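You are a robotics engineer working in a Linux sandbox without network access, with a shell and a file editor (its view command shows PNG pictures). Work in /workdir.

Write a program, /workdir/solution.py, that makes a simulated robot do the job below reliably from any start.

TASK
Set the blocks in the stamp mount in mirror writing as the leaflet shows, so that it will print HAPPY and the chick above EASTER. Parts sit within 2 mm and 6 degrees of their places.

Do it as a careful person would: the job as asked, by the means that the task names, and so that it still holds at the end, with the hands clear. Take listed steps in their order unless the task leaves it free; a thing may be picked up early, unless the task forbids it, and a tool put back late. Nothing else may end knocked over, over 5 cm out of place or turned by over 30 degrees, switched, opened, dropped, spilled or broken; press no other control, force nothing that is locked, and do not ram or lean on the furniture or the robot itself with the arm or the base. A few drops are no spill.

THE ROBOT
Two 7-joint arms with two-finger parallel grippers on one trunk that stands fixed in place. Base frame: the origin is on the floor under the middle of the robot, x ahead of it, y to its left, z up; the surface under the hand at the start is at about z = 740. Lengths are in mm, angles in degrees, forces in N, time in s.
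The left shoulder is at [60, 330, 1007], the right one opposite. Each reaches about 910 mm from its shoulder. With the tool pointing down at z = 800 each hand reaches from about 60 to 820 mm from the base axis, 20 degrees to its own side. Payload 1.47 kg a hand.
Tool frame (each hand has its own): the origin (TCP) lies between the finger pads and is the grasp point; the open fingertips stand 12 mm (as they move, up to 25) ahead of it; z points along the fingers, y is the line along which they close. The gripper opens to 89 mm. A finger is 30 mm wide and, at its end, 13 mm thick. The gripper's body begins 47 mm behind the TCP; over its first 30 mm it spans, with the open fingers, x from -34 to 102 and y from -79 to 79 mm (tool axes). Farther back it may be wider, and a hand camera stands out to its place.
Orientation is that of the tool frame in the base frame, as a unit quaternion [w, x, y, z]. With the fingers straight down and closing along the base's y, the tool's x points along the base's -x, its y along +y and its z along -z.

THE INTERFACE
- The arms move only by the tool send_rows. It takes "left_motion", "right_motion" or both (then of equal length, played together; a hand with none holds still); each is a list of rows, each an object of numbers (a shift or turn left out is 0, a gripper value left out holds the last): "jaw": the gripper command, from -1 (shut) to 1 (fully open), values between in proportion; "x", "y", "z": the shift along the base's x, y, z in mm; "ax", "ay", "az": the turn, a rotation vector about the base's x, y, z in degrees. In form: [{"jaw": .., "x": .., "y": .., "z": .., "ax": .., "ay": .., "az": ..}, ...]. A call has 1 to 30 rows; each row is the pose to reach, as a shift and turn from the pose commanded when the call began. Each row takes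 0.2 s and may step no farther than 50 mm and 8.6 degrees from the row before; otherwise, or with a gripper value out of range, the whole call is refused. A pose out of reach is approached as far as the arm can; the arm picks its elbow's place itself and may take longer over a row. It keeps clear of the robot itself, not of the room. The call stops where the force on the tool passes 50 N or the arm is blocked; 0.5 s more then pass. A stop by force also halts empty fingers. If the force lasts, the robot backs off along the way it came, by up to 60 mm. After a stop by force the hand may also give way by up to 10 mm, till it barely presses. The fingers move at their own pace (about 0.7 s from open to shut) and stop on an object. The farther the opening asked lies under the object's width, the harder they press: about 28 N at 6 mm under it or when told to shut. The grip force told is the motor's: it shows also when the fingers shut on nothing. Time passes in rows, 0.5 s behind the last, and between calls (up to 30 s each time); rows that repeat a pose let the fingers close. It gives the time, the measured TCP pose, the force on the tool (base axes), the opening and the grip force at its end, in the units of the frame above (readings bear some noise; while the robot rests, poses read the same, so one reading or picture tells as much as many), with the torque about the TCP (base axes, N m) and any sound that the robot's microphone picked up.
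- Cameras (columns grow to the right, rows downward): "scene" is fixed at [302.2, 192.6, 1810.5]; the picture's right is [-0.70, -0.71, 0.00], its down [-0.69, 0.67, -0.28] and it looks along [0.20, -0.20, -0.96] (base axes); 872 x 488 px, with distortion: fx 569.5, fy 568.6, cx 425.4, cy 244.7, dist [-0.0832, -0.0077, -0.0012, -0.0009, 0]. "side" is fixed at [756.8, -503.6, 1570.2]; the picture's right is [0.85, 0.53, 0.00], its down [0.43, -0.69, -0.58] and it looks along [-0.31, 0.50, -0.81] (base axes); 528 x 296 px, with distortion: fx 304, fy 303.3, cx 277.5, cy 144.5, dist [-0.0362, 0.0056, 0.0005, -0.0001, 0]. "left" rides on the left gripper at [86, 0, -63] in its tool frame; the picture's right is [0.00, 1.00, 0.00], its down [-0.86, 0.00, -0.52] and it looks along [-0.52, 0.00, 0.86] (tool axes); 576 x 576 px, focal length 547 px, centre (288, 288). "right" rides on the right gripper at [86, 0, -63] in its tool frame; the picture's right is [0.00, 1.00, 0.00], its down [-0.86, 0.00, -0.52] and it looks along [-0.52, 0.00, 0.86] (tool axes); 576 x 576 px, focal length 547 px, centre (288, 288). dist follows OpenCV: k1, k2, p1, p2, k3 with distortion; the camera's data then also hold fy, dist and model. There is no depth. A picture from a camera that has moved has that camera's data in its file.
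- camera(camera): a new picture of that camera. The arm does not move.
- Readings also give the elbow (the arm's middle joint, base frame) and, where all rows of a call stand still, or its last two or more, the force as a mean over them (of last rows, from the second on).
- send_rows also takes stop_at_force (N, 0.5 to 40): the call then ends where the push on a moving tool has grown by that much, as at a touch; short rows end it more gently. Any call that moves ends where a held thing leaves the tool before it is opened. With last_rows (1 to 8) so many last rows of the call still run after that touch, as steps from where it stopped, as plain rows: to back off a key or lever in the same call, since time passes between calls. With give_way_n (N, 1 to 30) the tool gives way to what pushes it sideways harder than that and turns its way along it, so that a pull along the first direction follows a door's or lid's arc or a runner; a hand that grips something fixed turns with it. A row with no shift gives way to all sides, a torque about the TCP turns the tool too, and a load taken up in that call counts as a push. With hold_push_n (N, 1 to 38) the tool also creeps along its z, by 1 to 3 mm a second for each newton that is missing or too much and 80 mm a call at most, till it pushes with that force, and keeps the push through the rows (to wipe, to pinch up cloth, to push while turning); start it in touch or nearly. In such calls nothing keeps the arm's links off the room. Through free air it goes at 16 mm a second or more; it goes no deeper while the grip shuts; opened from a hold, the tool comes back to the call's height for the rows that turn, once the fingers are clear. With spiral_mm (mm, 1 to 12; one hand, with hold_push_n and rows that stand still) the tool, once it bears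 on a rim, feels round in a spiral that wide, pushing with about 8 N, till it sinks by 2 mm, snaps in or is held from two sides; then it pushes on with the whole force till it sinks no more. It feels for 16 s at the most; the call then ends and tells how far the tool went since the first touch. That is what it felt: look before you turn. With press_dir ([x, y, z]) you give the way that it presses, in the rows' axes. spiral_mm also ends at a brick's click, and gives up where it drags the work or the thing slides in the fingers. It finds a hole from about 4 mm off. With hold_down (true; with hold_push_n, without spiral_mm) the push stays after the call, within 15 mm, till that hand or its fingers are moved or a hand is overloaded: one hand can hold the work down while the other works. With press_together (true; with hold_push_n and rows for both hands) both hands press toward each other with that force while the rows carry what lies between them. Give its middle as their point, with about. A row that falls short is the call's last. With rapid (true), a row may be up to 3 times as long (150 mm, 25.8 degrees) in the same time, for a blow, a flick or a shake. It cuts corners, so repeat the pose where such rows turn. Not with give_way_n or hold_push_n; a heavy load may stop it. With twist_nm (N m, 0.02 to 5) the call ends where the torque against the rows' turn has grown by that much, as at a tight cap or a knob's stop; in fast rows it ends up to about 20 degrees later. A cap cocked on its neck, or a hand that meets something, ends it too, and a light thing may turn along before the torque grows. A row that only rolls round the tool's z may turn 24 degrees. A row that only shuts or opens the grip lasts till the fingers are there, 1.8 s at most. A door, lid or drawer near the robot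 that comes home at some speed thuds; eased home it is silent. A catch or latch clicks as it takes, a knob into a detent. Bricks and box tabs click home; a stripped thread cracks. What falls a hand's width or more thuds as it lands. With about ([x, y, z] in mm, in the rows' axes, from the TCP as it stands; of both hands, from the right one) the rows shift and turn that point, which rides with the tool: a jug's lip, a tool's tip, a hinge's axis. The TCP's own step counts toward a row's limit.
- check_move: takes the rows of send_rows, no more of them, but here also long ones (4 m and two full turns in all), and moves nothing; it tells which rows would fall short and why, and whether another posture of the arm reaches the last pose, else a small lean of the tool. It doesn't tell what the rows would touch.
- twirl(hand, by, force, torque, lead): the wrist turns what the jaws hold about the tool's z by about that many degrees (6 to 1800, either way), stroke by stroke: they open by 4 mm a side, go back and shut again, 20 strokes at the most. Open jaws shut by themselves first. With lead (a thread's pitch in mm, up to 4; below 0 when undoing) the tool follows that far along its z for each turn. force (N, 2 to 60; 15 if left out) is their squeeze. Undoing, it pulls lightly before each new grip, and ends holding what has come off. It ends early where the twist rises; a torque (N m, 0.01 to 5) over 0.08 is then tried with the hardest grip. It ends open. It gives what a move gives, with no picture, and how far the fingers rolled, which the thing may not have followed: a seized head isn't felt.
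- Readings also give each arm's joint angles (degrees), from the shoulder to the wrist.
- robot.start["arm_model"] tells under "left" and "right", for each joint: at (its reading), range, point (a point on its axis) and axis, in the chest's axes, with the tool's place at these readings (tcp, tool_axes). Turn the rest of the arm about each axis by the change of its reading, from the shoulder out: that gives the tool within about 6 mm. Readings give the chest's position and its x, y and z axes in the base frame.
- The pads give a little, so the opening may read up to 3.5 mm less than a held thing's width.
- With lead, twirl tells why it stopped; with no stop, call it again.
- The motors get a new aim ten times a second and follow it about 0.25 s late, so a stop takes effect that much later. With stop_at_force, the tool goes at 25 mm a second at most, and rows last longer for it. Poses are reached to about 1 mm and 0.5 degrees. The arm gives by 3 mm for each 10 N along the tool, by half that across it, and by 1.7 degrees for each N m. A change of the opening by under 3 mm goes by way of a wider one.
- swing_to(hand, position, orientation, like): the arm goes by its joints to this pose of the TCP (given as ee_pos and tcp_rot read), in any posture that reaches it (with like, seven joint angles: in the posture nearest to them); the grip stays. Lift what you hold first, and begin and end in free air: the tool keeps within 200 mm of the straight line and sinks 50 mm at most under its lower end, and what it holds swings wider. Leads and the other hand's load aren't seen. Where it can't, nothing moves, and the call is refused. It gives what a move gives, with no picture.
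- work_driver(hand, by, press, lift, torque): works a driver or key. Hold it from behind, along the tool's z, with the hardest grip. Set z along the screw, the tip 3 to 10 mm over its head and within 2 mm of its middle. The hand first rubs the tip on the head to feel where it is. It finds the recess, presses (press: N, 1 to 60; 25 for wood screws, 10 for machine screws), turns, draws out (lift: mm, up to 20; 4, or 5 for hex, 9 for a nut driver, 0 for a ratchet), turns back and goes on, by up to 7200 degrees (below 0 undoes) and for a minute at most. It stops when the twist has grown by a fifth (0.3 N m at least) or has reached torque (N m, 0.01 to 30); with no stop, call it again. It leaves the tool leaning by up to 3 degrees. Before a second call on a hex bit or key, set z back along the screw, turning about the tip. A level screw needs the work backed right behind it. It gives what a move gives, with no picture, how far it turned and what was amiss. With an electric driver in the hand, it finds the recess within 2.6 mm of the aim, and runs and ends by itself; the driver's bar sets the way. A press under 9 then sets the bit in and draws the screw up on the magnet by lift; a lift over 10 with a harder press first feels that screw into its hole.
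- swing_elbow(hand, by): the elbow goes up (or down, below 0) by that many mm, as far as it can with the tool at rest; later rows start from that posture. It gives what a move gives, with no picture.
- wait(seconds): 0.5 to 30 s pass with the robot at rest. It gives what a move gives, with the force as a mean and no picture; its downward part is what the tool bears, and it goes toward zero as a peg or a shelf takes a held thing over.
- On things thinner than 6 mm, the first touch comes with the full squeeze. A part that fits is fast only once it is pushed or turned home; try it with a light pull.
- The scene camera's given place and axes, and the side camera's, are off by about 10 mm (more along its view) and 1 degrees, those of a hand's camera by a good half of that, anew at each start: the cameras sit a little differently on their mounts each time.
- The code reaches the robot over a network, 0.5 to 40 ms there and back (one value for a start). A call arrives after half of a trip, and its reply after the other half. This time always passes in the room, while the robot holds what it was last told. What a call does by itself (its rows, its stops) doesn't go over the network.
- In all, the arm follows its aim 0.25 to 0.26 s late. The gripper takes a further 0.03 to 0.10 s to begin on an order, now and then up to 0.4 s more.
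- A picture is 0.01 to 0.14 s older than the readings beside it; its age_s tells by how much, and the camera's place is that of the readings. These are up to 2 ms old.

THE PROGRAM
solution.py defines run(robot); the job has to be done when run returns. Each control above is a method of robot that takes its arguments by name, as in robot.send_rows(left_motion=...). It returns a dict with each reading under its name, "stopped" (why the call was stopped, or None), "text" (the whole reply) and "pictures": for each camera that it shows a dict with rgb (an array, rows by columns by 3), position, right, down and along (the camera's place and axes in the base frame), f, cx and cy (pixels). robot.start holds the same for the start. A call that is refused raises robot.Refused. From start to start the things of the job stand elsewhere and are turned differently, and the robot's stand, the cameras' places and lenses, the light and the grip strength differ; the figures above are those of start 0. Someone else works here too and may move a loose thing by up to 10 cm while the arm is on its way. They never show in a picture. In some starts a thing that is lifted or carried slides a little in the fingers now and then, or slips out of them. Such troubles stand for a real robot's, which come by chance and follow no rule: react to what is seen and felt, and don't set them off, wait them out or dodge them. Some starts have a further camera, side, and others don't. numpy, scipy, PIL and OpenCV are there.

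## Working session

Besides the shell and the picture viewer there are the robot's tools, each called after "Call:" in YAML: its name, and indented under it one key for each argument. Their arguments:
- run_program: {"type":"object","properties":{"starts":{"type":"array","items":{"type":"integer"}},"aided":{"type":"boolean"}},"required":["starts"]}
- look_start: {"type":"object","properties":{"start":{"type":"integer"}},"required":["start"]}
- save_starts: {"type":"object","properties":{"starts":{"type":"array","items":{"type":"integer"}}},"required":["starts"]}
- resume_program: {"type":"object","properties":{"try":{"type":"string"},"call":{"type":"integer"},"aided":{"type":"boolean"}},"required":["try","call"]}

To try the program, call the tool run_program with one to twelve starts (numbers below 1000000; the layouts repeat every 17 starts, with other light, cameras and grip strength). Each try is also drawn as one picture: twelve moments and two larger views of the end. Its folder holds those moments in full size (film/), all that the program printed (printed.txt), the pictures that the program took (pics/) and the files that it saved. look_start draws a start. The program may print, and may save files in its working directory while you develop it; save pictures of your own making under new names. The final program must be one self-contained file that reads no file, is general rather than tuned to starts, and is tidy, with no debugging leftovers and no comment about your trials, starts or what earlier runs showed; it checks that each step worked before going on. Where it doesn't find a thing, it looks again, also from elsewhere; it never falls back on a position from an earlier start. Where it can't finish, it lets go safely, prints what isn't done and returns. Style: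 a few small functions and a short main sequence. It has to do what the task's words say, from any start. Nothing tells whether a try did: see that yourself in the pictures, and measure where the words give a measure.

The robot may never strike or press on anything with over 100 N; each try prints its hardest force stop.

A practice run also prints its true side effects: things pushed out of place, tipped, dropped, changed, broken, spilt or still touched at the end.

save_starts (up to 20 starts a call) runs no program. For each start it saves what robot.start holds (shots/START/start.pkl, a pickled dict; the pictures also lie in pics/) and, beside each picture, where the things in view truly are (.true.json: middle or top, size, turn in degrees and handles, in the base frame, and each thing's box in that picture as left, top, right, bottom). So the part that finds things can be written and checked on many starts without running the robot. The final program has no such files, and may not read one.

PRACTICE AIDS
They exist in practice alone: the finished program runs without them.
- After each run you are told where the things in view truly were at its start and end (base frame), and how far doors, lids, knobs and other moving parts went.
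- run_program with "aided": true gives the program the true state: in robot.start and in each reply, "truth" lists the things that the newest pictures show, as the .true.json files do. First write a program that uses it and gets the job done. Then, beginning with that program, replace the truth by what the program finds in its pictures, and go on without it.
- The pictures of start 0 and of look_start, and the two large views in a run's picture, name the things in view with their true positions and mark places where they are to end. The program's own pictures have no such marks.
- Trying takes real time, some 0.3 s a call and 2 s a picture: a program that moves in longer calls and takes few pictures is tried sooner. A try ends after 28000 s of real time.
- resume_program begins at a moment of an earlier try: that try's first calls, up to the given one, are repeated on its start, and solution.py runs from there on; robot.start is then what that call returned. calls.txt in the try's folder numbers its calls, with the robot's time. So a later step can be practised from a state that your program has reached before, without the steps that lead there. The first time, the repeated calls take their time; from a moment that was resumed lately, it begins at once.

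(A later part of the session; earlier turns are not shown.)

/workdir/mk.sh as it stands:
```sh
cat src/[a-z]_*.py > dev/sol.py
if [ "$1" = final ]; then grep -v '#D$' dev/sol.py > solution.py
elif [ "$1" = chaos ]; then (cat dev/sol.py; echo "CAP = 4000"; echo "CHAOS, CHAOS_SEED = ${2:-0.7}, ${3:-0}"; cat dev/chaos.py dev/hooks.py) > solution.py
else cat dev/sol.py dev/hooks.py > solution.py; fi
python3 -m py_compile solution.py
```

```bash
cd /workdir && cat src/b_vision.py | head -330
```

```text
# ---------------------------------------------------------------- pictures and outlines

class View:
    """A hand camera's picture and the pose from which it was taken."""

    def __init__(self, picture, tcp, gap, error, cast):
        axes = np.array([picture[k] for k in ("right", "down", "along")]).T
        self.tool = make_pose(axes @ CAMERA_AXES.T, tcp)
        self.hand = [(self.tool @ pose, half) for pose, half in hand_boxes(gap)]
        self.rgb = cv2.GaussianBlur(picture["rgb"].astype(np.float32), (0, 0), 0.6)
        self.centre = np.array([picture["cx"], picture["cy"]]) - 0.5
        self.given_f, self.cast = picture["f"], cast
        self.correct(error)

    def correct(self, error):
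        """Allow for the camera's shift, turn and focal length error (per cent)."""
        self.pose = self.tool @ make_pose(CAMERA_AXES, CAMERA_AT) @ nudge(error)
        self.place = self.pose[:3, 3]
        self.f = self.given_f * (1 + error[6] / 100)

    def project(self, points):
        local = (points - self.place) @ self.pose[:3, :3]
        return self.f * local[..., :2] / np.maximum(local[..., 2:], 1.0) + self.centre

    def rays(self, pixels):
        local = np.c_[(pixels - self.centre) / self.f, np.ones(len(pixels))]
        return local @ self.pose[:3, :3].T

    def on_level(self, pixels, z):
        rays = self.rays(pixels)
        return self.place + rays * (z - self.place[2]) / np.minimum(rays[:, 2:], -0.05)

    def holds(self, pixels, margin):
        size = np.array(self.rgb.shape[1::-1])
        return np.all((pixels > margin) & (pixels < size - 1 - margin), axis=-1)

    def sees(self, points, boxes):
        """Which points are not hidden behind any of the boxes."""
        free = np.ones(len(points), bool)
        for pose, half in boxes:
            eye, ends = apply(inverse(pose), self.place), apply(inverse(pose), points)
            a, b = ((side * half - eye) / (ends - eye + 1e-9) for side in (-1, 1))
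            enters, leaves = np.minimum(a, b).max(axis=1), np.maximum(a, b).min(axis=1)
            free &= (enters > leaves) | (enters < 0) | (enters > 1)
        return free

    def colours(self, pixels):
        if not len(pixels):
            return np.zeros((*pixels.shape[:-1], 3))
        table = pixels.reshape(len(pixels), -1, 2).astype(np.float32)
        found = cv2.remap(self.rgb, table, None, cv2.INTER_LINEAR, borderMode=cv2.BORDER_REPLICATE)
        return found.reshape(*pixels.shape[:-1], 3)

    def hues(self, colours):
        return np.log((colours[..., ::2] + 4) / (colours[..., 1:2] + 4)) - self.cast

    def has_white(self, colours):
        """Whether a good part of these colours is much less yellow than wood."""
        return np.mean(self.hues(colours) @ [-1, 1] > 0.2) > 0.2


ANY_CHANGE, BRIGHTER, WHITER, LESS_WHITE = range(4)


def rectangle(middle, half, step, kind):
    """Outline rows: a point, the way along the edge, the way out, and what changes on the way out."""
    rows = []
    for axis, side in itertools.product((0, 1), (-1, 1)):
        out, along = side * np.eye(3)[axis], np.eye(3)[1 - axis]
        reach = half[1 - axis] - 1.5
        for t in np.linspace(-reach, reach, int(2 * reach / step) + 2):
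            rows.append(np.r_[middle + out * half[axis] + along * t, along, out, kind])
    return np.array(rows)


def find_edges(view, pose, outline, span):
    """The picture's edges within span pixels of an outline: model points, pixels, normals."""
    points = apply(pose, outline[:, :3])
    at = view.project(points)
    along = unit(view.project(points + outline[:, 3:6] @ pose[:3, :3].T * 0.1) - at)
    out = view.project(points + outline[:, 6:9] @ pose[:3, :3].T * 0.1) - at
    normals = along[:, ::-1] * [1, -1]
    normals *= np.where(np.sum(normals * out, axis=1) < 0, -1, 1)[:, None]
    steps = np.arange(-span - 1, span + 1.01, 0.5)
    line = at[:, None] + normals[:, None] * steps[:, None]
    profile = sum(view.colours(line + along[:, None] * t) for t in (-1, 0, 1)) / 3
    change = profile[:, 2:] - profile[:, :-2]
    whiteness = 1.5 * profile.min(axis=2) - profile.max(axis=2)
    whitening = whiteness[:, 2:] - whiteness[:, :-2]
    kinds = [np.linalg.norm(change, axis=2) / 1.7, change[..., 1:].mean(axis=2), whitening, -whitening]
    strength, steps = np.choose(outline[:, 9:].astype(int), kinds), steps[1:-1]
    peak = (strength[:, 1:-1] >= strength[:, :-2]) & (strength[:, 1:-1] > strength[:, 2:])
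    rank = strength[:, 1:-1] * peak / (1 + (steps[1:-1] / span) ** 2)
    best, rows = rank.argmax(axis=1) + 1, np.arange(len(at))
    before, top, after = (strength[rows, best + k] for k in (-1, 0, 1))
    offset = steps[best] + 0.25 * (after - before) / np.maximum(2 * top - before - after, 1e-6)
    good = (rank.max(axis=1) > 2.0) & view.holds(at, 4)
    return outline[good, :3], (at + normals * offset[:, None])[good], normals[good]


def edge_errors(view, pose, edges):
    points, pixels, normals = edges
    return np.sum((view.project(apply(pose, points)) - pixels) * normals, axis=1)


def fit_pose(view, pose, outline, spans, spread):
    """Move a pose till its outline lies on the picture's edges. The spread says how far each of
    its six freedoms is expected to be off. Gives the pose and the share of edges that agree."""
    six, spread = np.zeros(6), np.asarray(spread, float)
    for span in spans:
        now = pose @ nudge(six)
        edges = find_edges(view, now, outline(view, now), span)
        for _ in range(4):
            errors = edge_errors(view, pose @ nudge(six), edges)
            slope = np.stack([edge_errors(view, pose @ nudge(six + d), edges) - errors
                              for d in 0.01 * np.eye(6)], axis=1) / 0.01
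            weighted = slope.T / (1 + (errors / (0.25 * span)) ** 2)
            six = six - np.linalg.solve(weighted @ slope + np.diag(spread ** -2),
                                        weighted @ errors + six / spread ** 2)
    pose = pose @ nudge(six)
    rows = outline(view, pose)
    visible = view.holds(view.project(apply(pose, rows[:, :3])), 4).sum()
    return pose, np.sum(abs(edge_errors(view, pose, edges)) < 1.0) / max(visible, 20)


# ---------------------------------------------------------------- finding the blocks

def draw_face(letter, scale=20):
    """The face of a block, true where it is red; rows run against y."""
    def pixels(points):
        return np.round((np.array(points) * [1, -1] + [10, 13]) * scale - 0.5).astype(np.int32)

    face = np.zeros((26 * scale, 20 * scale), np.uint8)
    cv2.polylines(face, [pixels(s) for s in STROKES[letter]], False, 1, int(2 * STROKE_RADIUS * scale))
    if letter == "chick":
        for middle, half in CHICK_OVALS:
            size = [int(h * scale) for h in half]
            cv2.ellipse(face, pixels(middle).tolist(), size, 0, 0, 360, 1, -1)
        cv2.fillPoly(face, [pixels(t) for t in CHICK_TIPS], 1)
    return face


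def letter_rods(letter, scale=20):
    """Outline rows along the cores of a letter's round strokes."""
    height = PLATE[2] + (0.7 if letter == "chick" else 0.35)
    rows = []
    for contour in cv2.findContours(draw_face(letter), cv2.RETR_LIST, cv2.CHAIN_APPROX_NONE)[0]:
        line = ((contour[:, 0] + 0.5) / scale - [10, 13]) * [1, -1]
        ahead, behind = unit(np.roll(line, -12, 0) - line), unit(line - np.roll(line, 12, 0))
        for point, a, b in list(zip(line, ahead, behind))[::24]:
            if a @ b > 0.85:
                x, y = unit(a + b)
                rows.append([*point - STROKE_RADIUS * np.array([y, -x]), height, x, y, 0, y, -x, 0, WHITER])
    return np.array(rows)


def standardise(rows):
    rows = rows - rows.mean(axis=-1, keepdims=True)
    return rows / (np.linalg.norm(rows, axis=-1, keepdims=True) + 1e-6)


def face_pattern(letter):
    small = cv2.resize(1.0 - draw_face(letter), (20, 26), interpolation=cv2.INTER_AREA)
    return standardise(cv2.GaussianBlur(small, (0, 0), 0.7)[1:-1, 1:-1].ravel())


LETTERS = list(STROKES)
PATTERNS = np.array([face_pattern(k) for k in LETTERS])
FACE_GRID = np.array([[x, y, PLATE[2] + 0.5] for y in np.arange(11.5, -12, -1)
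                      for x in np.arange(-8.5, 9)])
FACE_CORNERS = PLATE * [[-1, 1, 1], [1, 1, 1], [1, -1, 1], [-1, -1, 1]]
LETTER_RODS = {k: letter_rods(k) for k in LETTERS}
PLATE_OUTLINE = rectangle(PLATE * [0, 0, 1], PLATE, 1.5, LESS_WHITE)
BODY_RODS = np.array([
    np.r_[sides * (BLOCK - ROUNDING) + t * (sides == 0), sides == 0, sides, ANY_CHANGE]
    for sides in map(np.array, itertools.product((-1, 0, 1), (-1, 0, 1), (-1, 0)))
    if np.count_nonzero(sides) == 2
    for t in np.linspace(-0.82, 0.82, 18) * BLOCK[sides == 0]])


def rod_outline(rods, eye, radius):
    """Rows on the cores of round edges, moved out to where the eye sees their outline."""
    out = unit(np.cross(rods[:, 3:6], rods[:, :3] - eye))
    out *= np.sign(np.sum(out * rods[:, 6:9], axis=1))[:, None]
    return np.c_[rods[:, :3] + radius * out, rods[:, 3:6], out, rods[:, 9]]


def block_outline(letter, boxes=()):
    """What shows of a block: its letter, the face's rim, and its body where no box hides it."""
    def outline(view, pose):
        eye = apply(inverse(pose), view.place)
        facing = (BODY_RODS[:, 6:9] * eye - BLOCK) / np.linalg.norm(eye)
        body = BODY_RODS[(np.sum(facing > 0, axis=1) == 1) & (facing.max(axis=1) > 0.15)]
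        body = body[view.sees(apply(pose, body[:, :3]), boxes)]
        plate = PLATE_OUTLINE.copy()
        plate[np.sum((eye - plate[:, :3]) * plate[:, 6:9], axis=1) > 0, 2] = BODY_TOP
        return np.r_[rod_outline(LETTER_RODS[letter], eye, STROKE_RADIUS - 0.05), plate,
                     rod_outline(body, eye, ROUNDING - 0.08)]
    return outline


def likeness(view, pose, letter):
    """How well the picture shows this letter, red on white, on a block at this pose."""
    colours = view.colours(view.project(apply(pose, FACE_GRID)))
    pattern = PATTERNS[LETTERS.index(letter)]
    ink, ground = (np.median(colours[part], axis=0) + 1 for part in (pattern < -0.04, pattern > 0.02))
    if ink[0] / ink[1] < 1.25 * ground[0] / ground[1] or not view.has_white(colours):
        return 0.0
    return standardise(colours[:, 1] / (colours[:, 0] + 20)) @ pattern


def white_quads(view):
    """Four-cornered patches that are whiter than what surrounds them."""
    whiteness = np.log(view.rgb.min(axis=2) + 8)
    neutral = whiteness - np.log(view.rgb.max(axis=2) + 8)
    quads = []
    for image, levels in ((whiteness, np.arange(3.9, 5.55, 0.13)),
                          (neutral, np.arange(-0.45, -0.05, 0.07))):
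        for level in levels:
            mask = (image > level).astype(np.uint8)
            for contour in cv2.findContours(mask, cv2.RETR_LIST, cv2.CHAIN_APPROX_SIMPLE)[0]:
                hull = cv2.convexHull(contour)
                area = cv2.contourArea(hull)
                if len(hull) < 4 or not 100 < area < 30000:
                    continue
                quad = cv2.approxPolyN(hull.astype(np.float32), 4).reshape(-1, 2)
                if len(quad) == 4 and area > 0.85 * cv2.contourArea(quad):
                    quad = quad + 0.5 * unit(quad - quad.mean(axis=0))
                    quads.append(quad if cv2.contourArea(quad, True) > 0 else quad[::-1])
    return quads


def read_quad(view, quad):
    """The likeliest letter in a patch: score, letter and the corners in the face's order."""
    best = (-1.0, None, None)
    for k in range(4):
        corners = np.ascontiguousarray(np.roll(quad, k, axis=0), np.float32)
        warp = cv2.getPerspectiveTransform(FACE_CORNERS[:, :2].astype(np.float32), corners)
        colours = view.colours(cv2.perspectiveTransform(FACE_GRID[None, :, :2], warp)[0])
        if not view.has_white(colours):
            break
        scores = PATTERNS @ standardise(colours[:, 1] / (colours[:, 0] + 20))
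        if scores.max() > best[0]:
            best = (scores.max(), LETTERS[scores.argmax()], corners)
    return best


def upright_guess(view, corners):
    """The pose of an upright block whose face has these corners in the picture."""
    flat = view.on_level(corners, view.place[2] - 1) - view.place
    across = flat[1] + flat[2] - flat[0] - flat[3]
    up = flat[0] + flat[1] - flat[2] - flat[3]
    height = 4 * np.sqrt(PLATE[0] * PLATE[1] / (abs(np.cross(across, up)[2]) + 1e-12))
    way = unit(across) + np.cross(unit(up), [0, 0, 1])
    return shift(*view.place + flat.mean(axis=0) * height) @ turn(z=heading(way)) @ shift(z=-PLATE[2])


def leaning_guesses(view, corners):
    """The two poses, leaning in any way, that give a face these corners in the picture."""
    lens = np.array([[view.f, 0, view.centre[0]], [0, view.f, view.centre[1]], [0, 0, 1]])
    _, turns, places, _ = cv2.solvePnPGeneric(FACE_CORNERS * [1, 1, 0], corners.astype(float), lens,
                                              None, flags=cv2.SOLVEPNP_IPPE)
    return [view.pose @ nudge(np.r_[p.ravel(), np.degrees(t.ravel())]) @ shift(z=-PLATE[2])
            for t, p in zip(turns, places) if np.isfinite(t).all() and np.isfinite(p).all()]


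def fit_block(view, outline, corners):
    """The support and the best pose for a face; a block counts as upright unless it clearly is not."""
    span = max(2.0, np.linalg.norm(corners[0] - corners[2]) / 20)
    spans = (span, span * 0.7, 1.5)
    pose, support = fit_pose(view, upright_guess(view, corners), outline, spans,
                             [20, 20, 20, 0.02, 0.02, 10])
    fits = [(support + 0.12, pose)]
    if support < 0.85:
        for guess in leaning_guesses(view, corners):
            pose, support = fit_pose(view, guess, outline, spans, [20, 20, 20, 10, 10, 10])
            fits.append((support, pose))
    return max(fits, key=lambda fit: fit[0])


def faces(view, pose, least):
    """Whether a block's face is inside the picture and seen from at least this angle over its plane."""
    return (unit(apply(inverse(pose), view.place) - PLATE * [0, 0, 1])[2] > np.sin(np.radians(least))
            and view.holds(view.project(apply(pose, FACE_CORNERS)), 4).all())


def confirm_block(view, letter, corners, boxes):
    """The pose of a block whose face is thought to have these corners, if the picture bears it out."""
    outline = block_outline(letter, boxes)
    support, pose = fit_block(view, outline, corners)
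    for _ in range(2):
        if 0.45 < support < 0.97 and likeness(view, pose, letter) > 0.75:
            again = fit_block(view, outline, view.project(apply(pose, FACE_CORNERS)))
            support, pose = max((support, pose), again, key=lambda fit: fit[0])
    real = (support > 0.7 and likeness(view, pose, letter) > 0.75 and faces(view, pose, 20)
            and view.sees(apply(pose, FACE_GRID[::9]), boxes).mean() > 0.7)
    print("      fit", letter, round(support, 2), pose[:3, 3], round(tilt(pose)), real) if VERBOSE else None  #D
    return pose if real and -15 < pose[2, 3] - TABLE_Z < 120 else None


def find_blocks(view, wanted, boxes):
    """Letter and pose of each block whose face shows; wanted(letter, pixel) leaves some out."""
    readings = [read_quad(view, quad) for quad in white_quads(view)]
    found, tried = [], []
    for _, letter, corners in sorted((r for r in readings if r[0] > 0.55), key=lambda r: -r[0]):
        middle, size = corners.mean(axis=0), np.linalg.norm(corners[0] - corners[2])
        before = [read for read, at in tried if np.linalg.norm(middle - at) < 0.3 * size]
        if "done" in before or before.count(letter) >= 3 or len(before) >= 6:
            continue
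        if wanted(letter, middle):
            pose = confirm_block(view, letter, corners, boxes)
            if pose is None:
                tried.append((letter, middle))
                continue
            found.append((letter, pose))
        tried.append(("done", middle))
    return found


def likest_pose(view, letter, pose, shifts, yaws):
    """Among small shifts and turns of a pose, the one at which the letter shows best, if it does."""
    guesses = [shift(x, y) @ pose @ turn(z=yaw) for x, y, yaw in itertools.product(shifts, shifts, yaws)]
    guess = max(guesses, key=lambda guess: likeness(view, guess, letter))
    return guess if likeness(view, guess, letter) > 0.6 else None


def track_block(view, letter, pose, boxes):
    """The pose of a block that is expected near this one, whatever lies behind it; or None."""
    guess = likest_pose(view, letter, pose, np.arange(-7.2, 7.3, 1.2), (-7, 0, 7))
```

```bash
cd /workdir && cat src/b_vision.py | sed -n 331,604p
```

```text
    if guess is not None:
        return confirm_block(view, letter, view.project(apply(guess, FACE_CORNERS)), boxes)
    return None


def shows_seated(view, letter, seat, boxes):
    """Whether the picture shows this letter on a block that sits level and at full depth."""
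    guess = likest_pose(view, letter, seat, (-1.2, 0, 1.2), (0,)) if faces(view, seat, 30) else None
    if guess is None:
        return False
    pose, support = fit_pose(view, guess, block_outline(letter, boxes), (3, 2, 1.5), [1, 1, 0.1, 0.2, 0.2, 1])
    print("      seated", letter, round(support, 2), (pose - seat)[:3, 3], round(angle(pose, seat), 1), round(likeness(view, pose, letter), 2))  #D
    return (support > 0.65 and likeness(view, pose, letter) > 0.75
            and distance(pose, seat) < 2 and angle(pose, seat) < 5)


def likely_slide(hold, seen):
    """The shift of a held block that the picture calls for. A picture tells little along its line of
    sight, so the block counts as being either off across the fingers or as having slid along them."""
    face, was = (apply(pose, PLATE * [0, 0, 1]) for pose in (seen, hold))
    way = face - CAMERA_AT
    across, along = (face + way * (was - face)[axis] / way[axis] - was for axis in (2, 0))
    if abs(across[0]) < 1.3:
        return across
    return min((across, along), key=lambda slide: np.linalg.norm(was + slide - face))


def fit_held_block(view, letter, hold):
    """The pose of the block between the fingers, in the tool's frame, and the share of its edges seen."""
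    outline, fits = block_outline(letter), []
    for lean in (0, -12, 12, -25, 25):
        guesses = [view.tool @ shift(x, 0, abs(x) / 2) @ shift(*hold[:3, 3]) @ turn(y=lean)
                   @ make_pose(hold[:3, :3], (0, 0, 0)) for x in np.arange(-9, 9.1, 0.75)]
        guess = max(guesses, key=lambda pose: likeness(view, pose, letter))
        fits.append(fit_pose(view, guess, outline, (8, 5, 3, 2, 1.5), [4, 1, 4, 0.5, 6, 0.5]))
    pose, support = max(fits, key=lambda fit: fit[1])
    seen = inverse(view.tool) @ pose
    print("   free", seen[:3, 3], (seen - hold)[:3, 3], turn_between(hold, seen), round(support, 2))  #D
    if angle(seen, hold) < 8:  # a small lean is better known from the grasp than from the picture
        guess = view.tool @ shift(*likely_slide(hold, seen)) @ hold
        pose, _ = fit_pose(view, guess, outline, (4, 3), [2, 1, 0.01, 0.01, 0.01, 0.5])
    return inverse(view.tool) @ pose, support


# ---------------------------------------------------------------- finding a block by its colour

def grid(*axes):
    return np.stack(np.meshgrid(*axes, indexing="ij"), axis=-1)


def under_glare(hue, glare):
    """The hue of a surface that also mirrors this share of colourless light."""
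    red, blue = np.subtract(hue, GREY)
    light = np.exp(2.2 * np.array([red, 0, blue]))
    light = light / light.max() + glare
    return np.log(light[::2] / light[1]) / 2.2 + GREY


@functools.cache
def palette(letter):
    """Names and hues of what may show; this letter's block and the wood come with any amount of glare."""
    names, hues = zip(*HUES.items(), *[(name, under_glare(HUES[name], most * share ** 2))
                                       for name, most in ((letter, 0.2), ("wood", 0.3))
                                       for share in np.linspace(0.1, 1, 10)])
    return np.array(names), KDTree(hues)


def hue_names(view, colours, letter):
    """For each colour, the letter of the block that it is likest, or "wood" or "white"."""
    names, hues = palette(letter)
    return names[hues.query(view.hues(colours))[1]]


def colour_votes(view, letter, points, obstacles):
    """1 where a point shows in this block's colour, -1 in another, 0 if hidden or on a face."""
    pixels, votes = view.project(points), np.zeros(len(points))
    seen = view.holds(pixels, 1)
    seen[seen] = view.sees(points[seen], obstacles + view.hand)
    columns, rows = np.round(pixels[seen]).astype(int).T
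    names = hue_names(view, view.rgb[rows, columns], letter)
    votes[seen] = np.where(names == letter, 1, np.where(np.isin(names, ("white", "T")), 0, -1))
    return votes


def occupancy(views, letter, places, obstacles):
    """For a grid of places, how likely each is to lie inside a block of this colour."""
    votes = np.array([colour_votes(view, letter, places.reshape(-1, 3), obstacles) for view in views])
    share = np.sum(votes > 0, axis=0) / (np.sum(votes != 0, axis=0) + 0.5)
    return share.reshape(places.shape[:-1]) ** 2


def loop(corners):
    """Points all round a quadrangle."""
    corners = np.array(corners, float)
    return np.concatenate([np.linspace(a, b, 4, endpoint=False) for a, b in zip(corners, np.roll(corners, -1, 0))])


def block_skin():
    """The outlines, anticlockwise from outside, of a block's five coloured sides, its face and its rims."""
    x, y = BLOCK[:2] - 0.15
    low, high, top = ([(a * x, b * y, z) for a, b in ((1, 1), (-1, 1), (-1, -1), (1, -1))]
                      for z in (-BLOCK[2], BODY_TOP, PLATE[2]))
    walls, rims = ([[a[k - 1], a[k], b[k], b[k - 1]] for k in range(4)] for a, b in ((low, high), (high, top)))
    return np.array([loop(corners) for corners in [low[::-1], *walls, top, *rims]])


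SKIN = block_skin()
TURNS = [make_pose(axes, (0, 0, 0)) for axes in Rotation.create_group("O").as_matrix()]


class Patch:
    """The part of a picture round a point, ready to tell how well a block would match it."""

    def __init__(self, view, letter, point, obstacles):
        self.view, reach = view, np.linalg.norm(point - view.place)
        self.scale = view.f / reach / 2  # pixels of the picture to one of the patch, which is 0.5 mm
        self.corner = view.project(point) - 90 * self.scale
        pixels = self.corner + grid(np.arange(180), np.arange(180))[..., ::-1] * self.scale
        ahead = view.place + unit(view.rays(pixels.reshape(-1, 2))) * (reach - 10)
        seen = view.holds(pixels, 1) & view.sees(ahead, obstacles + view.hand).reshape(180, 180)
        names = hue_names(view, view.colours(pixels), letter)
        body = np.where(names == letter, 1.0, -1.0)
        face = np.where(names == "white", 1.0, np.where(names == letter, -1.0, 0.0))
        self.sums = [np.cumsum(gaussian_filter(votes * seen, 1), axis=1, dtype=np.float32)
                     for votes in (body, face, 1.0)]

    def match(self, skins):
        """For each skin, the area that shows as it should less that which does not, and the whole area."""
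        at = ((self.view.project(skins) - self.corner) / self.scale).astype(np.float32)
        rise = (np.roll(at[..., 1], 1, -1) - np.roll(at[..., 1], -1, -1)) / 2
        front = np.sum(at[..., 0] * rise, axis=-1) > 0
        body, face, area = (
            np.sum(cv2.remap(sums, at[:, part].reshape(len(at), -1, 2), None, cv2.INTER_LINEAR,
                             borderMode=cv2.BORDER_REPLICATE).reshape(rise[:, part].shape)
                   * rise[:, part] * front[:, part, None], axis=(1, 2))
            for sums, part in zip(self.sums, (slice(5), slice(5, None), slice(None))))
        return body + face, area


def match_body(patches, turns, places):
    skins = np.einsum("nij,skj->nski", turns.as_matrix(), SKIN, optimize=True) + places[:, None, None]
    return np.sum([patch.match(skins.astype(np.float32)) for patch in patches], axis=0)


def climb(patches, poses, spreads, random):
    """The best match that is reached by jiggling each of these poses, ever less; and its pose."""
    turns, places = Rotation.from_matrix(np.array(poses)[:, :3, :3]), np.array(poses)[:, :3, 3]
    parents = np.repeat(np.arange(len(poses)), 40)
    for spread in spreads:
        steps = random.normal(0, spread, (len(parents), 6))
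        scores, _ = match_body(patches, Rotation.from_rotvec(steps[:, 3:] / 12) * turns[parents],
                               places[parents] + steps[:, :3])
        best = np.argsort(-scores.reshape(len(poses), -1), axis=1)[:, :5, None]
        steps = np.take_along_axis(steps.reshape(len(poses), -1, 6), best, axis=1).mean(axis=1)
        turns, places = Rotation.from_rotvec(steps[:, 3:] / 12) * turns, places + steps[:, :3]
    scores, areas = match_body(patches, turns, places)
    k = scores.argmax()
    print("      climb", np.sort(scores)[::-1][:8] / areas[k]) if VERBOSE else None  #D
    return scores[k] / max(areas[k], 1), make_pose(turns[k].as_matrix(), places[k])


def fit_body(views, letter, point, obstacles):
    """The pose near a point in which a block best covers what shows its colour, after how well it does."""
    patches = [Patch(view, letter, point, obstacles) for view in views if view.holds(view.project(point), -30)]
    if len(patches) < 3:
        return 0.0, None
    random = np.random.default_rng(0)
    _, pose = climb(patches, [shift(*point) @ turn(*random.uniform(-90, 90, 3)) for _ in range(16)],
                    np.geomspace(5, 1, 10), random)
    return climb(patches, [pose @ other for other in TURNS], np.geomspace(2, 0.3, 10), random)


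def shows_body(view, letter, pose, obstacles):
    """Whether the picture does not speak against a block of this colour at this pose."""
    (score,), (area,) = Patch(view, letter, pose[:3, 3], obstacles).match(apply(pose, SKIN)[None])
    print("   body", letter, round(score / max(area, 1), 2))  #D
    return score > -0.25 * area


# ---------------------------------------------------------------- finding the mount

POCKET_OUTLINES = [rectangle(p, POCKET, 4, BRIGHTER) for p in POCKETS]
STRIPE_OUTLINE = rectangle(*STRIPE, 4, BRIGHTER)
MOUNT_OUTLINE = np.concatenate(POCKET_OUTLINES + [STRIPE_OUTLINE])
RIM_OUTLINE = rectangle(MOUNT[0] * [1, 1, 0], MOUNT[1], 4, ANY_CHANGE)
RIM_OUTLINE = RIM_OUTLINE[np.any(abs(RIM_OUTLINE[:, :2]) < MOUNT[1][:2] - 12, axis=1)]


def stripe_guesses(view, z):
    """Poses of the mount that would explain a long red stripe in the picture."""
    redness = view.rgb[..., 0] / (view.rgb[..., 1] + 10)
    for level in (1.9, 1.55, 2.3):
        mask = (redness > level).astype(np.uint8)
        for contour in cv2.findContours(mask, cv2.RETR_LIST, cv2.CHAIN_APPROX_SIMPLE)[0]:
            flat = view.on_level(contour[:, 0], z)[:, :2].astype(np.float32)
            middle, size, way = cv2.minAreaRect(flat)
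            if 150 < max(size) < 190 and 4 < min(size) < 14:
                for half_turn in (0, 180):
                    yaw = way + half_turn + (90 if size[0] > size[1] else 0)
                    guess = shift(*middle, z) @ turn(z=yaw) @ shift(*-STRIPE[0])
                    closer = (1 - 2 * STRIPE[1][1] / max(size)) * (view.place - [*middle, z])
                    yield shift(*closer) @ guess


def find_mount(view, outline):
    """The mount's pose, if its stripe and enough of the given outline show in the picture."""
    for guess in stripe_guesses(view, TABLE_Z - TABLE_LEVEL):
        scale = view.f / np.linalg.norm(guess[:3, 3] - view.place)
        pose, support = fit_pose(view, guess, lambda *_: outline, (3 * scale, 1.5 * scale, 2, 1.5),
                                 [10, 10, 10, 0.3, 0.3, 3])
        if support > 0.6:
            return pose
    return None


def colour_cast(views, mount):
    """The hue in which a camera shows the mount's wood."""
    points = apply(mount, grid([-6.0, 0, 6], np.arange(-85.0, 86, 5), [0]).reshape(-1, 3))
    pixels = [view.project(points) for view in views]
    return np.median(np.concatenate([view.hues(view.colours(at[view.holds(at, 3)])) + view.cast
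                                     for view, at in zip(views, pixels)]), axis=0)


def calibrate(sightings):
    """For each camera a list of (view, pose of the mount in it): gives the cameras' errors and the
    mount's pose that agree best with all of them, and the misfit in pixels. Corrects the views."""
    edges = [[(view, find_edges(view, pose, MOUNT_OUTLINE, 1.5)) for view, pose in own] for own in sightings]
    start = sightings[0][0][1]
    spread = np.array([50, 50, 50, 2, 2, 5] + [8, 8, 8, 1, 1, 1, 0.5] * len(sightings))

    def errors(guess):
        parts, pose = [guess / spread], start @ nudge(guess[:6])
        for own, error in zip(edges, guess[6:].reshape(-1, 7)):
            for view, found in own:
                view.correct(error)
                parts.append(edge_errors(view, pose, found))
        return np.concatenate(parts)

    rough = least_squares(errors, np.zeros(len(spread))).x
    best = least_squares(errors, rough, loss="soft_l1", f_scale=0.5).x
    return best[6:].reshape(-1, 7), start @ nudge(best[:6]), np.median(abs(errors(best)))


# ---------------------------------------------------------------- finding the leaflet

def paper_foot(view, mount):
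    """Points, in the mount's frame, where white paper first shows on the table beyond the board."""
    points = grid(np.arange(150.0, 400, 2), np.arange(-500.0, 500, 5), [TABLE_LEVEL])[:, :, 0].swapaxes(0, 1)
    pixels = view.project(apply(mount, points))
    colours = view.colours(pixels)
    wood = np.median(colours[:, :20, 2] / (colours[:, :20, 0] + 1))
    white = (colours[..., 2] > (wood + 0.2) * colours[..., 0]) & (colours.min(axis=2) > 75)
    inside = view.holds(pixels, 2)
    begins = inside[:, :-3] & ~white[:, :-3] & inside[:, 3:]
    begins &= white[:, 1:-2] & white[:, 2:-1] & white[:, 3:]
    rows = np.flatnonzero(begins.any(axis=1))
    return points[rows, begins[rows].argmax(axis=1)]


def leaflet_box(points):
    """The leaning leaflet as a box in the mount's frame, from the longest line in its foot points."""
    best = (15, None)
    for yaw in np.arange(-30, 30.5, 1.0):
        local = apply(turn(z=-yaw), points)
        for x in np.unique(np.round(local[:, 0])):
            near = local[abs(local[:, 0] - x) < 2.5, 1]
            if len(near) > best[0]:
                low, high = np.percentile(near, [3, 97])
                best = (len(near), (yaw, x, (low + high) / 2, max((high - low) / 2 + 20, 215)))
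    if best[1] is None:
        return None
    yaw, x, y, half_width = best[1]
    pose = turn(z=yaw) @ shift(x, y, TABLE_LEVEL) @ turn(y=LEAFLET_LEAN) @ shift(40, 0, 150)
    return pose, np.array([40, half_width, 170])
```

```bash
cd /workdir && cat src/d_scene.py; cat dev/t20.py; echo ------; cat dev/t_rest.py; echo ------; cat dev/t28.py; echo -----; cat dev/t_gl.py; echo ----; cat dev/ed.py; echo ----; cat dev/chaos.py
```

```text
# ---------------------------------------------------------------- what is known of the scene

class Block:
    def __init__(self, letter, pose, reach, outlined=False):
        self.letter, self.pose = letter, pose
        self.reach = reach  # from how far it was seen
        self.outlined = outlined  # whether it has been looked at from all round

    def is_unsure(self):
        """Whether it lies over; one picture does not tell such a block's pose well."""
        return tilt(self.pose) > 35 and not self.outlined


def better_sighting(old, new):
    """Of two sightings of a block, the older if it is the surer one and the newer agrees with it."""
    gap = distance(old.pose, new.pose)
    if old.outlined and new.is_unsure() and gap < 7 and old.pose[:3, 2] @ new.pose[:3, 2] > 0.8:
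        if old.pose[:3, 1] @ new.pose[:3, 1] < 0:  # an outline does not tell a letter's head from its foot
            old.pose = old.pose @ turn(z=180)
        return old
    return old if old.reach < 0.8 * new.reach and gap < 0.025 * new.reach else new


def block_box(pose):
    return pose @ shift(z=0.7), BLOCK + [0, 0, 0.7]


def lying_flat(pose):
    """The nearest pose with a side of the block level, and its middle's height over the ground."""
    axis = np.argmax(abs(pose[2, :3]))
    up = pose[:3, axis] * np.sign(pose[2, axis])
    flat = turn(*np.degrees(np.arccos(min(up[2], 1))) * unit(np.cross(up, [0, 0, 1]))) @ pose
    return make_pose(flat[:3, :3], pose[:3, 3]), height_of(flat)


def height_of(pose):
    """How high over the ground the middle of a block lies that is turned like this."""
    box, half = block_box(pose)
    return abs(pose[2, :3]) @ half - (box - pose)[2, 3]


class Scene:
    def __init__(self):
        self.mount = None
        self.site = None  # where the mount lay at first, between its stops on the board
        self.leaflet = None
        self.filled = set()  # pockets seen to hold their block
        self.kept_empty = set()  # pockets whose blocks are in the way of a stray one
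        self.loose = []  # the other blocks that have been seen
        self.lost_at = None  # where the latest block went missing
        self.surveyed = self.mount_astray = False

    def level(self, height):
        """The base z of a height in the mount's frame."""
        return self.mount[2, 3] + height

    def seats(self, k):
        """The poses in which a block sits rightly in pocket k."""
        seat = self.mount @ shift(*POCKETS[k]) @ shift(z=BLOCK[2] - POCKET[2])
        return [seat @ turn(z=yaw) for yaw in ((-90, 90) if TEXT[k] in SAME_WHEN_TURNED else (-90,))]

    def empty_pockets(self):
        return [k for k in range(len(TEXT)) if k not in self.filled]

    def known_blocks(self, but=None):
        return ([(block.letter, block.pose) for block in self.loose if block is not but]
                + [(TEXT[k], self.seats(k)[0]) for k in self.filled])

    def missing(self):
        """The letters of the blocks whose place is not known."""
        return list((Counter(TEXT) - Counter(letter for letter, _ in self.known_blocks())).elements())

    def block_boxes(self, but=None):
        return [block_box(pose) for _, pose in self.known_blocks(but)]

    def obstacles(self, but=None):
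        ground = [(self.site @ shift(*middle), half) for middle, half in (TABLE, BOARD, STOPS)]
        return ground + self.mount_boxes()[:1] + self.block_boxes(but) + ([self.leaflet] if self.leaflet else [])

    def on_leaflet(self, view, pixels):
        """Whether a pixel shows the leaflet, clear of any block that stands before it."""
        if self.leaflet is None:
            return False
        pose, half = self.leaflet
        local = apply(inverse(pose), view.on_level(pixels, self.level(TABLE_LEVEL + 38)))[0]
        return local[0] > -half[0] and abs(local[1]) < 1.6 * half[1]

    def lies_on_mount(self, pose):
        place = apply(inverse(self.mount), pose[:3, 3])
        return np.all(abs(place - MOUNT[0])[:2] < MOUNT[1][:2] + 5)

    def strays(self):
        return [block for block in self.loose if self.lies_on_mount(block.pose)]

    def ground_under(self, pose, height):
        """The base z on which a block, with its middle so high over the ground, most likely lies."""
        place = apply(inverse(self.site), pose[:3, 3])
        if self.lies_on_mount(pose):
            levels = [0.0, -POCKET[2]]
        elif np.all(abs(place - BOARD[0])[:2] < BOARD[1][:2] - 12):
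            levels = [BOARD_LEVEL]
        else:
            levels = [BOARD_LEVEL, TABLE_LEVEL]
        return min(map(self.level, levels), key=lambda z: abs(z + height - pose[2, 3]))

    def rest_on_ground(self, view, pose):
        """Slide a block that lies flat along the line of sight, onto the level that must bear it."""
        reach = np.linalg.norm(pose[:3, 3] - view.place)
        flat, height = lying_flat(pose)
        z = self.ground_under(pose, height) + height
        if angle(pose, flat) > reach / 40 or abs(z - pose[2, 3]) > (reach / 70) ** 2:
            return pose
        face = view.project(apply(pose, PLATE[None] * [0, 0, 1]))
        to_face = flat[:3, 2] * PLATE[2]
        return make_pose(flat[:3, :3], view.on_level(face, z + to_face[2])[0] - to_face)

    def mount_boxes(self):
        """The mount and the blocks that are set in it."""
        return [(self.mount @ shift(*MOUNT[0]), MOUNT[1])] + [block_box(self.seats(k)[0]) for k in self.filled]

    def may_be_loose(self, view, letter, pixel):
        """Whether a letter read at a pixel is neither on the leaflet nor on a block that is set."""
        for k in self.filled:
            face = view.project(apply(self.seats(k)[0], FACE_CORNERS))
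            if letter == TEXT[k] and np.linalg.norm(face.mean(axis=0) - pixel) < 0.25 * np.ptp(face, axis=0).max():
                return False
        return not self.on_leaflet(view, pixel[None])

    def observe_pockets(self, view):
        """Note the pockets that a close picture shows to be rightly filled."""
        for k in set(self.empty_pockets()) - self.kept_empty:
            seat = self.seats(k)[0]
            if distance(seat, view.pose) < CLOSE and shows_seated(view, TEXT[k], seat, self.mount_boxes()):
                self.loose = [block for block in self.loose if distance(block.pose, seat) > 19]
                self.filled.add(k)

    def observe(self, view):
        """Note the blocks in a picture; gives the loose ones among them."""
        self.observe_pockets(view)
        boxes, seen = self.mount_boxes(), []
        found = find_blocks(view, lambda letter, pixel: self.may_be_loose(view, letter, pixel), boxes)
        for block in self.loose:
            if (distance(block.pose, view.pose) < CLOSE and faces(view, block.pose, 25)
                    and all(distance(block.pose, other) > 15 for _, other in found)):
                pose = track_block(view, block.letter, block.pose, boxes)
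                found += [] if pose is None else [(block.letter, pose)]
        for letter, pose in found:
            pose = self.rest_on_ground(view, pose)
            seen.append(self.note(Block(letter, pose, distance(pose, view.pose)), seen))
        return [block for block in seen if block in self.loose]

    def colour_spot(self, views, letter):
        """The place on the table or the mount that looks most like a block of this colour, if any does."""
        places = grid(np.arange(-190.0, 300, 7), np.arange(-500.0, 500, 7), [-33.0, -24.0])
        places[np.all(abs(places - MOUNT[0])[..., :2] < MOUNT[1][:2] + 5, axis=-1), 2] += 45
        places = apply(self.site, places)
        filled = occupancy(views, letter, places, self.obstacles()).mean(axis=2)
        lump = uniform_filter(filled, 3) - uniform_filter(filled, 9)
        print("   spot", letter, places.mean(axis=2).reshape(-1, 3)[lump.argmax()], round(lump.max(), 2))  #D
        return places.mean(axis=2).reshape(-1, 3)[lump.argmax()] if lump.max() > 0.25 else None

    def observe_by_colour(self, views, letter, point):
        """Note a block at a point from its outline in several pictures, whichever way it lies."""
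        score, pose = fit_body(views, letter, point, self.mount_boxes()[:1] + self.block_boxes())
        print("   by colour", letter, point, round(score, 2), pose is not None and (pose[:3, 3], round(tilt(pose))))  #D
        if score > 0.45:
            flat, height = lying_flat(pose)
            flat[2, 3] = self.ground_under(pose, height) + height
            pose = flat if angle(pose, flat) < 7 and distance(pose, flat) < 3 else pose
            self.note(Block(letter, pose, CLOSE / 2, outlined=True))
        return score > 0.45

    def observe_round(self, views, point):
        """Note the blocks that lie over near a point, from pictures that were taken all round it."""
        for block in self.toppled(point):
            self.lose(block)
            if not self.observe_by_colour(views, block.letter, block.pose[:3, 3]):
                self.note(Block(block.letter, block.pose, block.reach, outlined=True))
        for letter in self.missing():
            spot = self.colour_spot(views, letter)
            if spot is not None and np.linalg.norm((spot - point)[:2]) < ROUND:
                self.observe_by_colour(views, letter, spot)

    def note(self, block, fresh=()):
        """Put a sighting in the place of older ones, and forget a twin that is one too many."""
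        for old in [b for b in self.loose if distance(b.pose, block.pose) < 19]:
            self.loose.remove(old)
            if old.letter == block.letter:
                block = better_sighting(old, block)
        self.loose.append(block)
        twins = [b for b in self.loose if b.letter == block.letter]
        if len(twins) + sum(TEXT[i] == block.letter for i in self.filled) > TEXT.count(block.letter):
            self.loose.remove(min(twins, key=lambda b: (b is block, b in fresh, distance(b.pose, block.pose))))
        return block

    def unseat(self, k):
        """Count the block in pocket k as loose again."""
        self.filled.remove(k)
        self.loose.append(Block(TEXT[k], self.seats(k)[0], CLOSE))

    def toppled(self, point):
        return [block for block in self.loose
                if block.is_unsure() and np.linalg.norm((block.pose[:3, 3] - point)[:2]) < ROUND]

    def lose(self, block):
        self.loose = [b for b in self.loose if b is not block]
        self.lost_at = block.pose[:3, 3]

    def mount_outline(self):
        return np.concatenate([POCKET_OUTLINES[k] for k in self.empty_pockets()] + [STRIPE_OUTLINE, RIM_OUTLINE])

    def fit_mount(self, view, held=()):
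        """The mount's pose as a close picture shows it between the blocks and the fingers."""
        boxes = [(pose, half + 2) for pose, half in [*held, *view.hand, *self.block_boxes()]]
        outline = self.mount_outline()
        outline = outline[view.sees(apply(self.mount, outline[:, :3]), boxes)]
        best = (None, 0.5)
        for x, y in sorted(itertools.product((0, -3, 3, -6, 6), repeat=2), key=np.linalg.norm):
            fit = fit_pose(view, self.mount @ shift(x, y), lambda *_: outline, (8, 4, 2, 1.5),
                           [2, 2, 1, 0.01, 0.01, 0.5])
            best = max(best, fit, key=lambda fit: fit[1])
            if best[1] > 0.8:
                break
        print("   mount", None if best[0] is None else (best[0] - self.mount)[:3, 3], round(best[1], 2), None if best[0] is None else turn_between(self.mount, best[0]))  #D
        return best[0]

    def move_mount(self, pose):
        """Take over a new place of the mount, if one was found, keeping its height."""
        if pose is None:
            return
        yaw = heading(pose[:3, 0]) - heading(self.mount[:3, 0])
        self.mount = make_pose((turn(z=yaw) @ self.mount)[:3, :3], [*pose[:2, 3], self.mount[2, 3]])
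import sys; sys.path.insert(0,'dev'); import sol as S, rl, numpy as np, pickle, types
from sol import *
np.set_printoptions(precision=2,suppress=True,linewidth=200)
run='runs/022_start20'
L,P,get=rl.views(run,S)
n,d,letter,point,count=pickle.load(open(run+'/states.pkl','rb'))[-1]
s=Scene(); s.site=s.mount=d['mount']; s.leaflet,s.filled=d['leaflet'],set(d['filled']); s.loose=[Block(*b) for b in d['loose']]; s.surveyed=True
vs=[get(m) for m in sorted(P) if m<=n and P[m][2]!='scene'][-8:]
s.observe_by_colour(vs,letter,point)
st=dict(L[471][3]); st['chest position']=[0,0,1007]
robot=types.SimpleNamespace(start=st); arms=[Arm(robot,'right'),Arm(robot,'left')]
b=[b for b in s.loose if b.letter=='E'][0]
plan=plan_grasp(arms,s,b,10); g=plan.grasp
print(plan.cost,plan.arm.side,'side',g.side[:3,:3],'lean',g.lean,'span',g.span,g.width,'cost',g.cost,'tool',g.tool,g.rest)
s.lose(b); arm=plan.arm; arm.load=Load('E',g,inverse(g.tool))
spot=s.site@shift(0,240,BOARD_LEVEL+height_of(g.rest.settled))
for yaw in range(0,360,30):
    pose=spot@turn(z=yaw)@g.rest.released@g.tool
    print(yaw,tilt(pose),strain(arm,pose),clearance(pose,hand_boxes(g.span+10),s.obstacles()))
------
import sys; sys.path.insert(0,'dev'); from sol import *
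ground=[(shift(z=-50),np.array([900,900,50.]))]
rows={}
for g in GRASPS:
    if np.isinf(tilt(g.rest.settled)): continue
    pose=shift(z=height_of(g.rest.settled))@g.rest.released@g.tool
    c=clearance(pose,hand_boxes(g.span+10),ground)
    low=height_of(g.rest.released)-height_of(g.rest.settled)
    if c<0.8: rows.setdefault((round(c,1),round(low,1),g.lean,round(tilt(pose)),round(g.width),round(g.span)),[]).append(g.cost)
for k in sorted(rows): print(k,len(rows[k]),round(min(rows[k]),1))
print(len(GRASPS))
------
import sys; sys.path.insert(0,'dev'); import sol as S, rl, numpy as np, cv2
L,P,get=rl.views('runs/022_start28',S)
col={'R':(20,70,140),'wood':(90,90,90),'white':(255,255,255),'T':(0,0,255),'A':(200,120,255),'E':(200,0,120),'H':(255,60,0),'P':(0,160,0),'S':(200,200,0),'Y':(0,150,255),'chick':(0,255,255)}
a=[];b=[]
for n in [325, 328, 331, 334, 337, 341, 344, 347]:
    v=get(n); q=v.project(np.array([531,-64,799.])); crop=cv2.getRectSubPix(v.rgb,(200,200),tuple(map(float,q))); nm=S.hue_names(v,crop,'Y'); o=np.zeros_like(crop)
    for k,x in col.items(): o[nm==k]=x
    a.append(crop[...,::-1]); b.append(o)
cv2.imwrite('v/a.png',np.vstack([np.hstack(a),np.hstack(b)]).astype(np.uint8))
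-----
import sys,time,importlib,io,contextlib; sys.path.insert(0,'dev')
import numpy as np, pickle, rl, fl
np.set_printoptions(precision=1, suppress=True, linewidth=200)
S=importlib.import_module(sys.argv[1])
EV=pickle.load(open('dev/events.pkl','rb')); fix=lambda l:'chick' if l=='*' else l
def cases():
    last=None
    for i,e in enumerate(EV):
        if e['run']!=last: g=rl.views(e['run'],S)[2]; last=e['run']
        d=e['st']; s=S.Scene(); s.site=s.mount=d['mount']; s.leaflet,s.filled=d['leaflet'],set(d['filled']); s.loose=[S.Block(fix(b[0]),*b[1:]) for b in d['loose']]
        yield i,fix(e['letter']),s,[g(n) for n in e['ns']],np.array(e['odd'][0]['centre']),e['odd'][0]['tilt']
    F,get,m,cast=fl.load('runs/019_start26',S)
    for ns in ([398,403,406,409,412,415,418,421],[424,427,430,433,436,439,442,445]):
        s=S.Scene(); s.mount=s.site=m; s.filled=set(range(11)); s.leaflet=(S.shift(800,-140,870),np.array([90,260,170.]))
        yield 26,'R',s,[get(n) for n in ns],np.array([468.5,122.3,758]),90
def quiet(f,*a):
    o=io.StringIO()
    with contextlib.redirect_stdout(o): r=f(*a)
    return r,o.getvalue()
def main():
  for i,L,s,vs,c,tl in cases():
    t0=time.time(); spot,o=quiet(s.colour_spot,vs,L); t1=time.time()
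    sc,p=S.fit_body(vs,L,spot if spot is not None else c,s.mount_boxes()[:1]+s.block_boxes()); t2=time.time()
    false=[]
    for M in set(S.TEXT)-{L}-set(s.missing()):
        sp,oo=quiet(s.colour_spot,vs,M); false.append((float(oo.split()[-1]),M,sp))
    false.sort(key=lambda x:-x[0]); w=false[0]
    fs=S.fit_body(vs,w[1],w[2],s.mount_boxes()[:1]+s.block_boxes())[0] if w[2] is not None else 0
    print(f"{i:2} {L:5} spot {o.split()[-1]:4} off {np.linalg.norm(spot-c) if spot is not None else -1:4.0f} fit {sc:.2f} err {np.linalg.norm(S.apply(p,np.array([0,0,1.]))-c):4.1f} tilt {S.tilt(p)-tl:4.0f} | false {w[0]} {w[1]} {fs:.2f} | {t1-t0:.1f} {t2-t1:.1f}s",flush=True)
if __name__=='__main__': main()
----
def sub(path, old, new, count=1):
    s=open(path).read()
    assert old in s, (path, old)
    open(path,'w').write(s.replace(old,new,count))
def cut(path, start, end, new):
    s=open(path).read(); a=s.index(start); b=s.index(end,a) if end else len(s)
    open(path,'w').write(s[:a]+new+s[b:])
----


# ---- chaos: let blocks fall over the mount on purpose (aided practice only)
TRIES, STEPS = 14, 200
_insert = insert
_rng, _dropped = None, Counter()
def insert(arm, scene, k, seat):
    global _rng
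    if _rng is None:
        _rng = np.random.default_rng(int(abs(arm.robot.start['left_ee_pos'][0]) * 10) + CHAOS_SEED)
    if _dropped[k] < 1 and _rng.random() < CHAOS:
        _dropped[k] += 1
        above = seat @ inverse(arm.load.hold)
        goal = shift(z=carry_height(scene) - above[2, 3]) @ above
        path = [arm.within_reach(p) for p in arm.path_to(goal, 30)]
        near = [i for i, p in enumerate(path) if np.all(abs(apply(inverse(scene.mount), p[:3, 3])[:2]) < [80, 115])]
        i = int(_rng.choice(near))
        width, letter, arm.load = arm.load.grasp.width, arm.load.letter, None
        path = path[:i + 1]
        if len(path) > 20:
            arm.follow(path[:-10]); path = path[-10:]
        steps = [np.r_[p[:3, 3] - arm.aim[:3, 3], turn_between(arm.aim, p)] for p in path + [path[-1]] * 2]
        rows = [dict(zip(("x", "y", "z", "ax", "ay", "az"), map(float, s))) for s in steps]
        rows[max(len(path) - 2, 0)]["jaw"] = (width + 8) / 44.5 - 1
        arm.read(arm.robot.send_rows(**{arm.side + "_motion": rows})); arm.aim = path[-1]
        arm.robot.wait(seconds=1.0)
        truth = arm.robot.camera(camera="scene").get("truth")
        things = truth["things"] if isinstance(truth, dict) else truth
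        near = sorted((t for t in things if "block" in t["name"] and (t["tilt"] or t["centre"][2] != 789)), key=lambda t: np.linalg.norm(np.array(t["centre"][:2]) - arm.pose[:2, 3]))
        print("CHAOS", letter, arm.pose[:3, 3], near and (near[0]["centre"], near[0]["yaw"], near[0]["tilt"]))
        raise Trouble(f"{letter} was dropped on purpose")
    return _insert(arm, scene, k, seat)
```

```bash
cd /workdir && sh mk.sh && python3 dev/t_rest.py && python3 dev/t20.py; sh mk.sh final; cmp solution.py dev/final_020.py && echo same
```

```text
(np.float64(-6.1), np.float64(0.0), 45, 135, 27, 27) 6 7.4
(np.float64(-6.1), np.float64(3.9), -30, 135, 27, 27) 6 5.8
(np.float64(-6.0), np.float64(0.0), 45, 135, 30, 30) 12 7.4
(np.float64(-4.0), np.float64(0.0), 45, 135, 27, 27) 12 5.8
(np.float64(-4.0), np.float64(3.9), -30, 135, 27, 27) 12 4.4
(np.float64(-3.8), np.float64(0.0), 45, 135, 30, 30) 24 5.8
(np.float64(-3.3), np.float64(0.0), 45, 135, 21, 21) 6 7.4
(np.float64(-3.3), np.float64(3.8), -30, 135, 21, 21) 6 5.8
(np.float64(-3.0), np.float64(0.0), 45, 135, 30, 30) 12 7.4
(np.float64(-1.9), np.float64(0.0), 45, 135, 27, 27) 18 5.4
(np.float64(-1.9), np.float64(3.9), -30, 135, 27, 27) 18 3.9
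(np.float64(-1.8), np.float64(0.0), 45, 135, 21, 21) 6 7.4
(np.float64(-1.8), np.float64(3.0), -30, 135, 21, 21) 6 5.8
(np.float64(-1.7), np.float64(0.0), 45, 135, 30, 30) 36 5.4
(np.float64(-1.6), np.float64(0.0), 45, 135, 27, 27) 6 7.4
(np.float64(-1.6), np.float64(2.2), -30, 135, 27, 27) 6 5.8
(np.float64(-1.1), np.float64(0.0), -30, 150, 27, 27) 6 5.8
(np.float64(-1.1), np.float64(0.0), 30, 150, 27, 27) 12 5.8
(np.float64(-1.1), np.float64(0.0), 45, 135, 21, 21) 12 5.8
(np.float64(-1.1), np.float64(3.8), -30, 135, 21, 21) 12 4.4
(np.float64(-1.1), np.float64(3.9), 45, 150, 27, 27) 6 7.4
(np.float64(-0.9), np.float64(0.0), -30, 150, 30, 30) 12 5.8
(np.float64(-0.9), np.float64(0.0), 30, 150, 30, 30) 12 5.8
(np.float64(-0.8), np.float64(0.0), 45, 135, 30, 30) 24 5.8
(np.float64(0.3), np.float64(0.0), 45, 135, 27, 27) 18 5.0
(np.float64(0.3), np.float64(3.9), -30, 135, 27, 27) 18 3.4
(np.float64(0.4), np.float64(0.0), -30, 150, 27, 27) 6 5.4
(np.float64(0.4), np.float64(0.0), 30, 150, 27, 27) 12 5.4
(np.float64(0.4), np.float64(0.0), 45, 135, 21, 21) 12 5.8
(np.float64(0.4), np.float64(0.0), 45, 135, 30, 30) 36 5.0
(np.float64(0.4), np.float64(3.0), -30, 135, 21, 21) 12 4.4
(np.float64(0.4), np.float64(3.9), 45, 150, 27, 27) 6 6.9
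(np.float64(0.5), np.float64(0.0), 45, 135, 27, 27) 12 5.8
(np.float64(0.5), np.float64(2.2), -30, 135, 27, 27) 12 4.4
(np.float64(0.6), np.float64(0.0), -30, 150, 30, 30) 12 5.4
(np.float64(0.6), np.float64(0.0), 30, 150, 30, 30) 12 5.4
10512
   by colour E [281.09 156.06 757.66] 0.76 (array([288.62, 160.69, 761.46]), 92)
18.481458741138102 left side [[ 0.  1.  0.]
 [ 0.  0. -1.]
 [-1.  0.  0.]] lean -30 span 21.0 21.0 cost 5.55 tool [[  0.     1.     0.     0.  ]
 [  0.5    0.     0.87 -28.95]
 [  0.87   0.    -0.5    6.32]
 [  0.     0.     0.     1.  ]] Rest(released=array([[ 0.  , -0.97, -0.26,  0.  ],
       [ 1.  ,  0.  ,  0.  ,  0.  ],
       [ 0.  , -0.26,  0.97,  0.  ],
       [ 0.  ,  0.  ,  0.  ,  1.  ]]), settled=array([[ 0., -1., -0.,  0.],
       [ 1.,  0.,  0.,  0.],
       [ 0., -0.,  1.,  0.],
       [ 0.,  0.,  0.,  1.]]))
0 134.84800156569148 inf 0.37074637145168055
30 134.89426201607083 1.4669896930766073 0.3707463714518724
60 134.96883556548786 0.0 0.3707463714516379
90 135.05180552805822 0.0 0.3707463714516308
120 135.12092951420826 0.0 0.3707463714516095
150 135.15760941027207 6.384183559920383 0.37074637145153844
180 135.1519512267668 9.131149400529129 0.37074637145163436
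210 135.10548233463706 5.298081610318915 0.37074637145180844
240 135.03073083678083 0.0 -3.743125325686279
270 134.9477913645535 0.0 0.3707463714517516
300 134.87887581800808 0.0 -3.7431253256863783
330 134.84237387335176 1.94629615968031 0.3707463714517161
same
```

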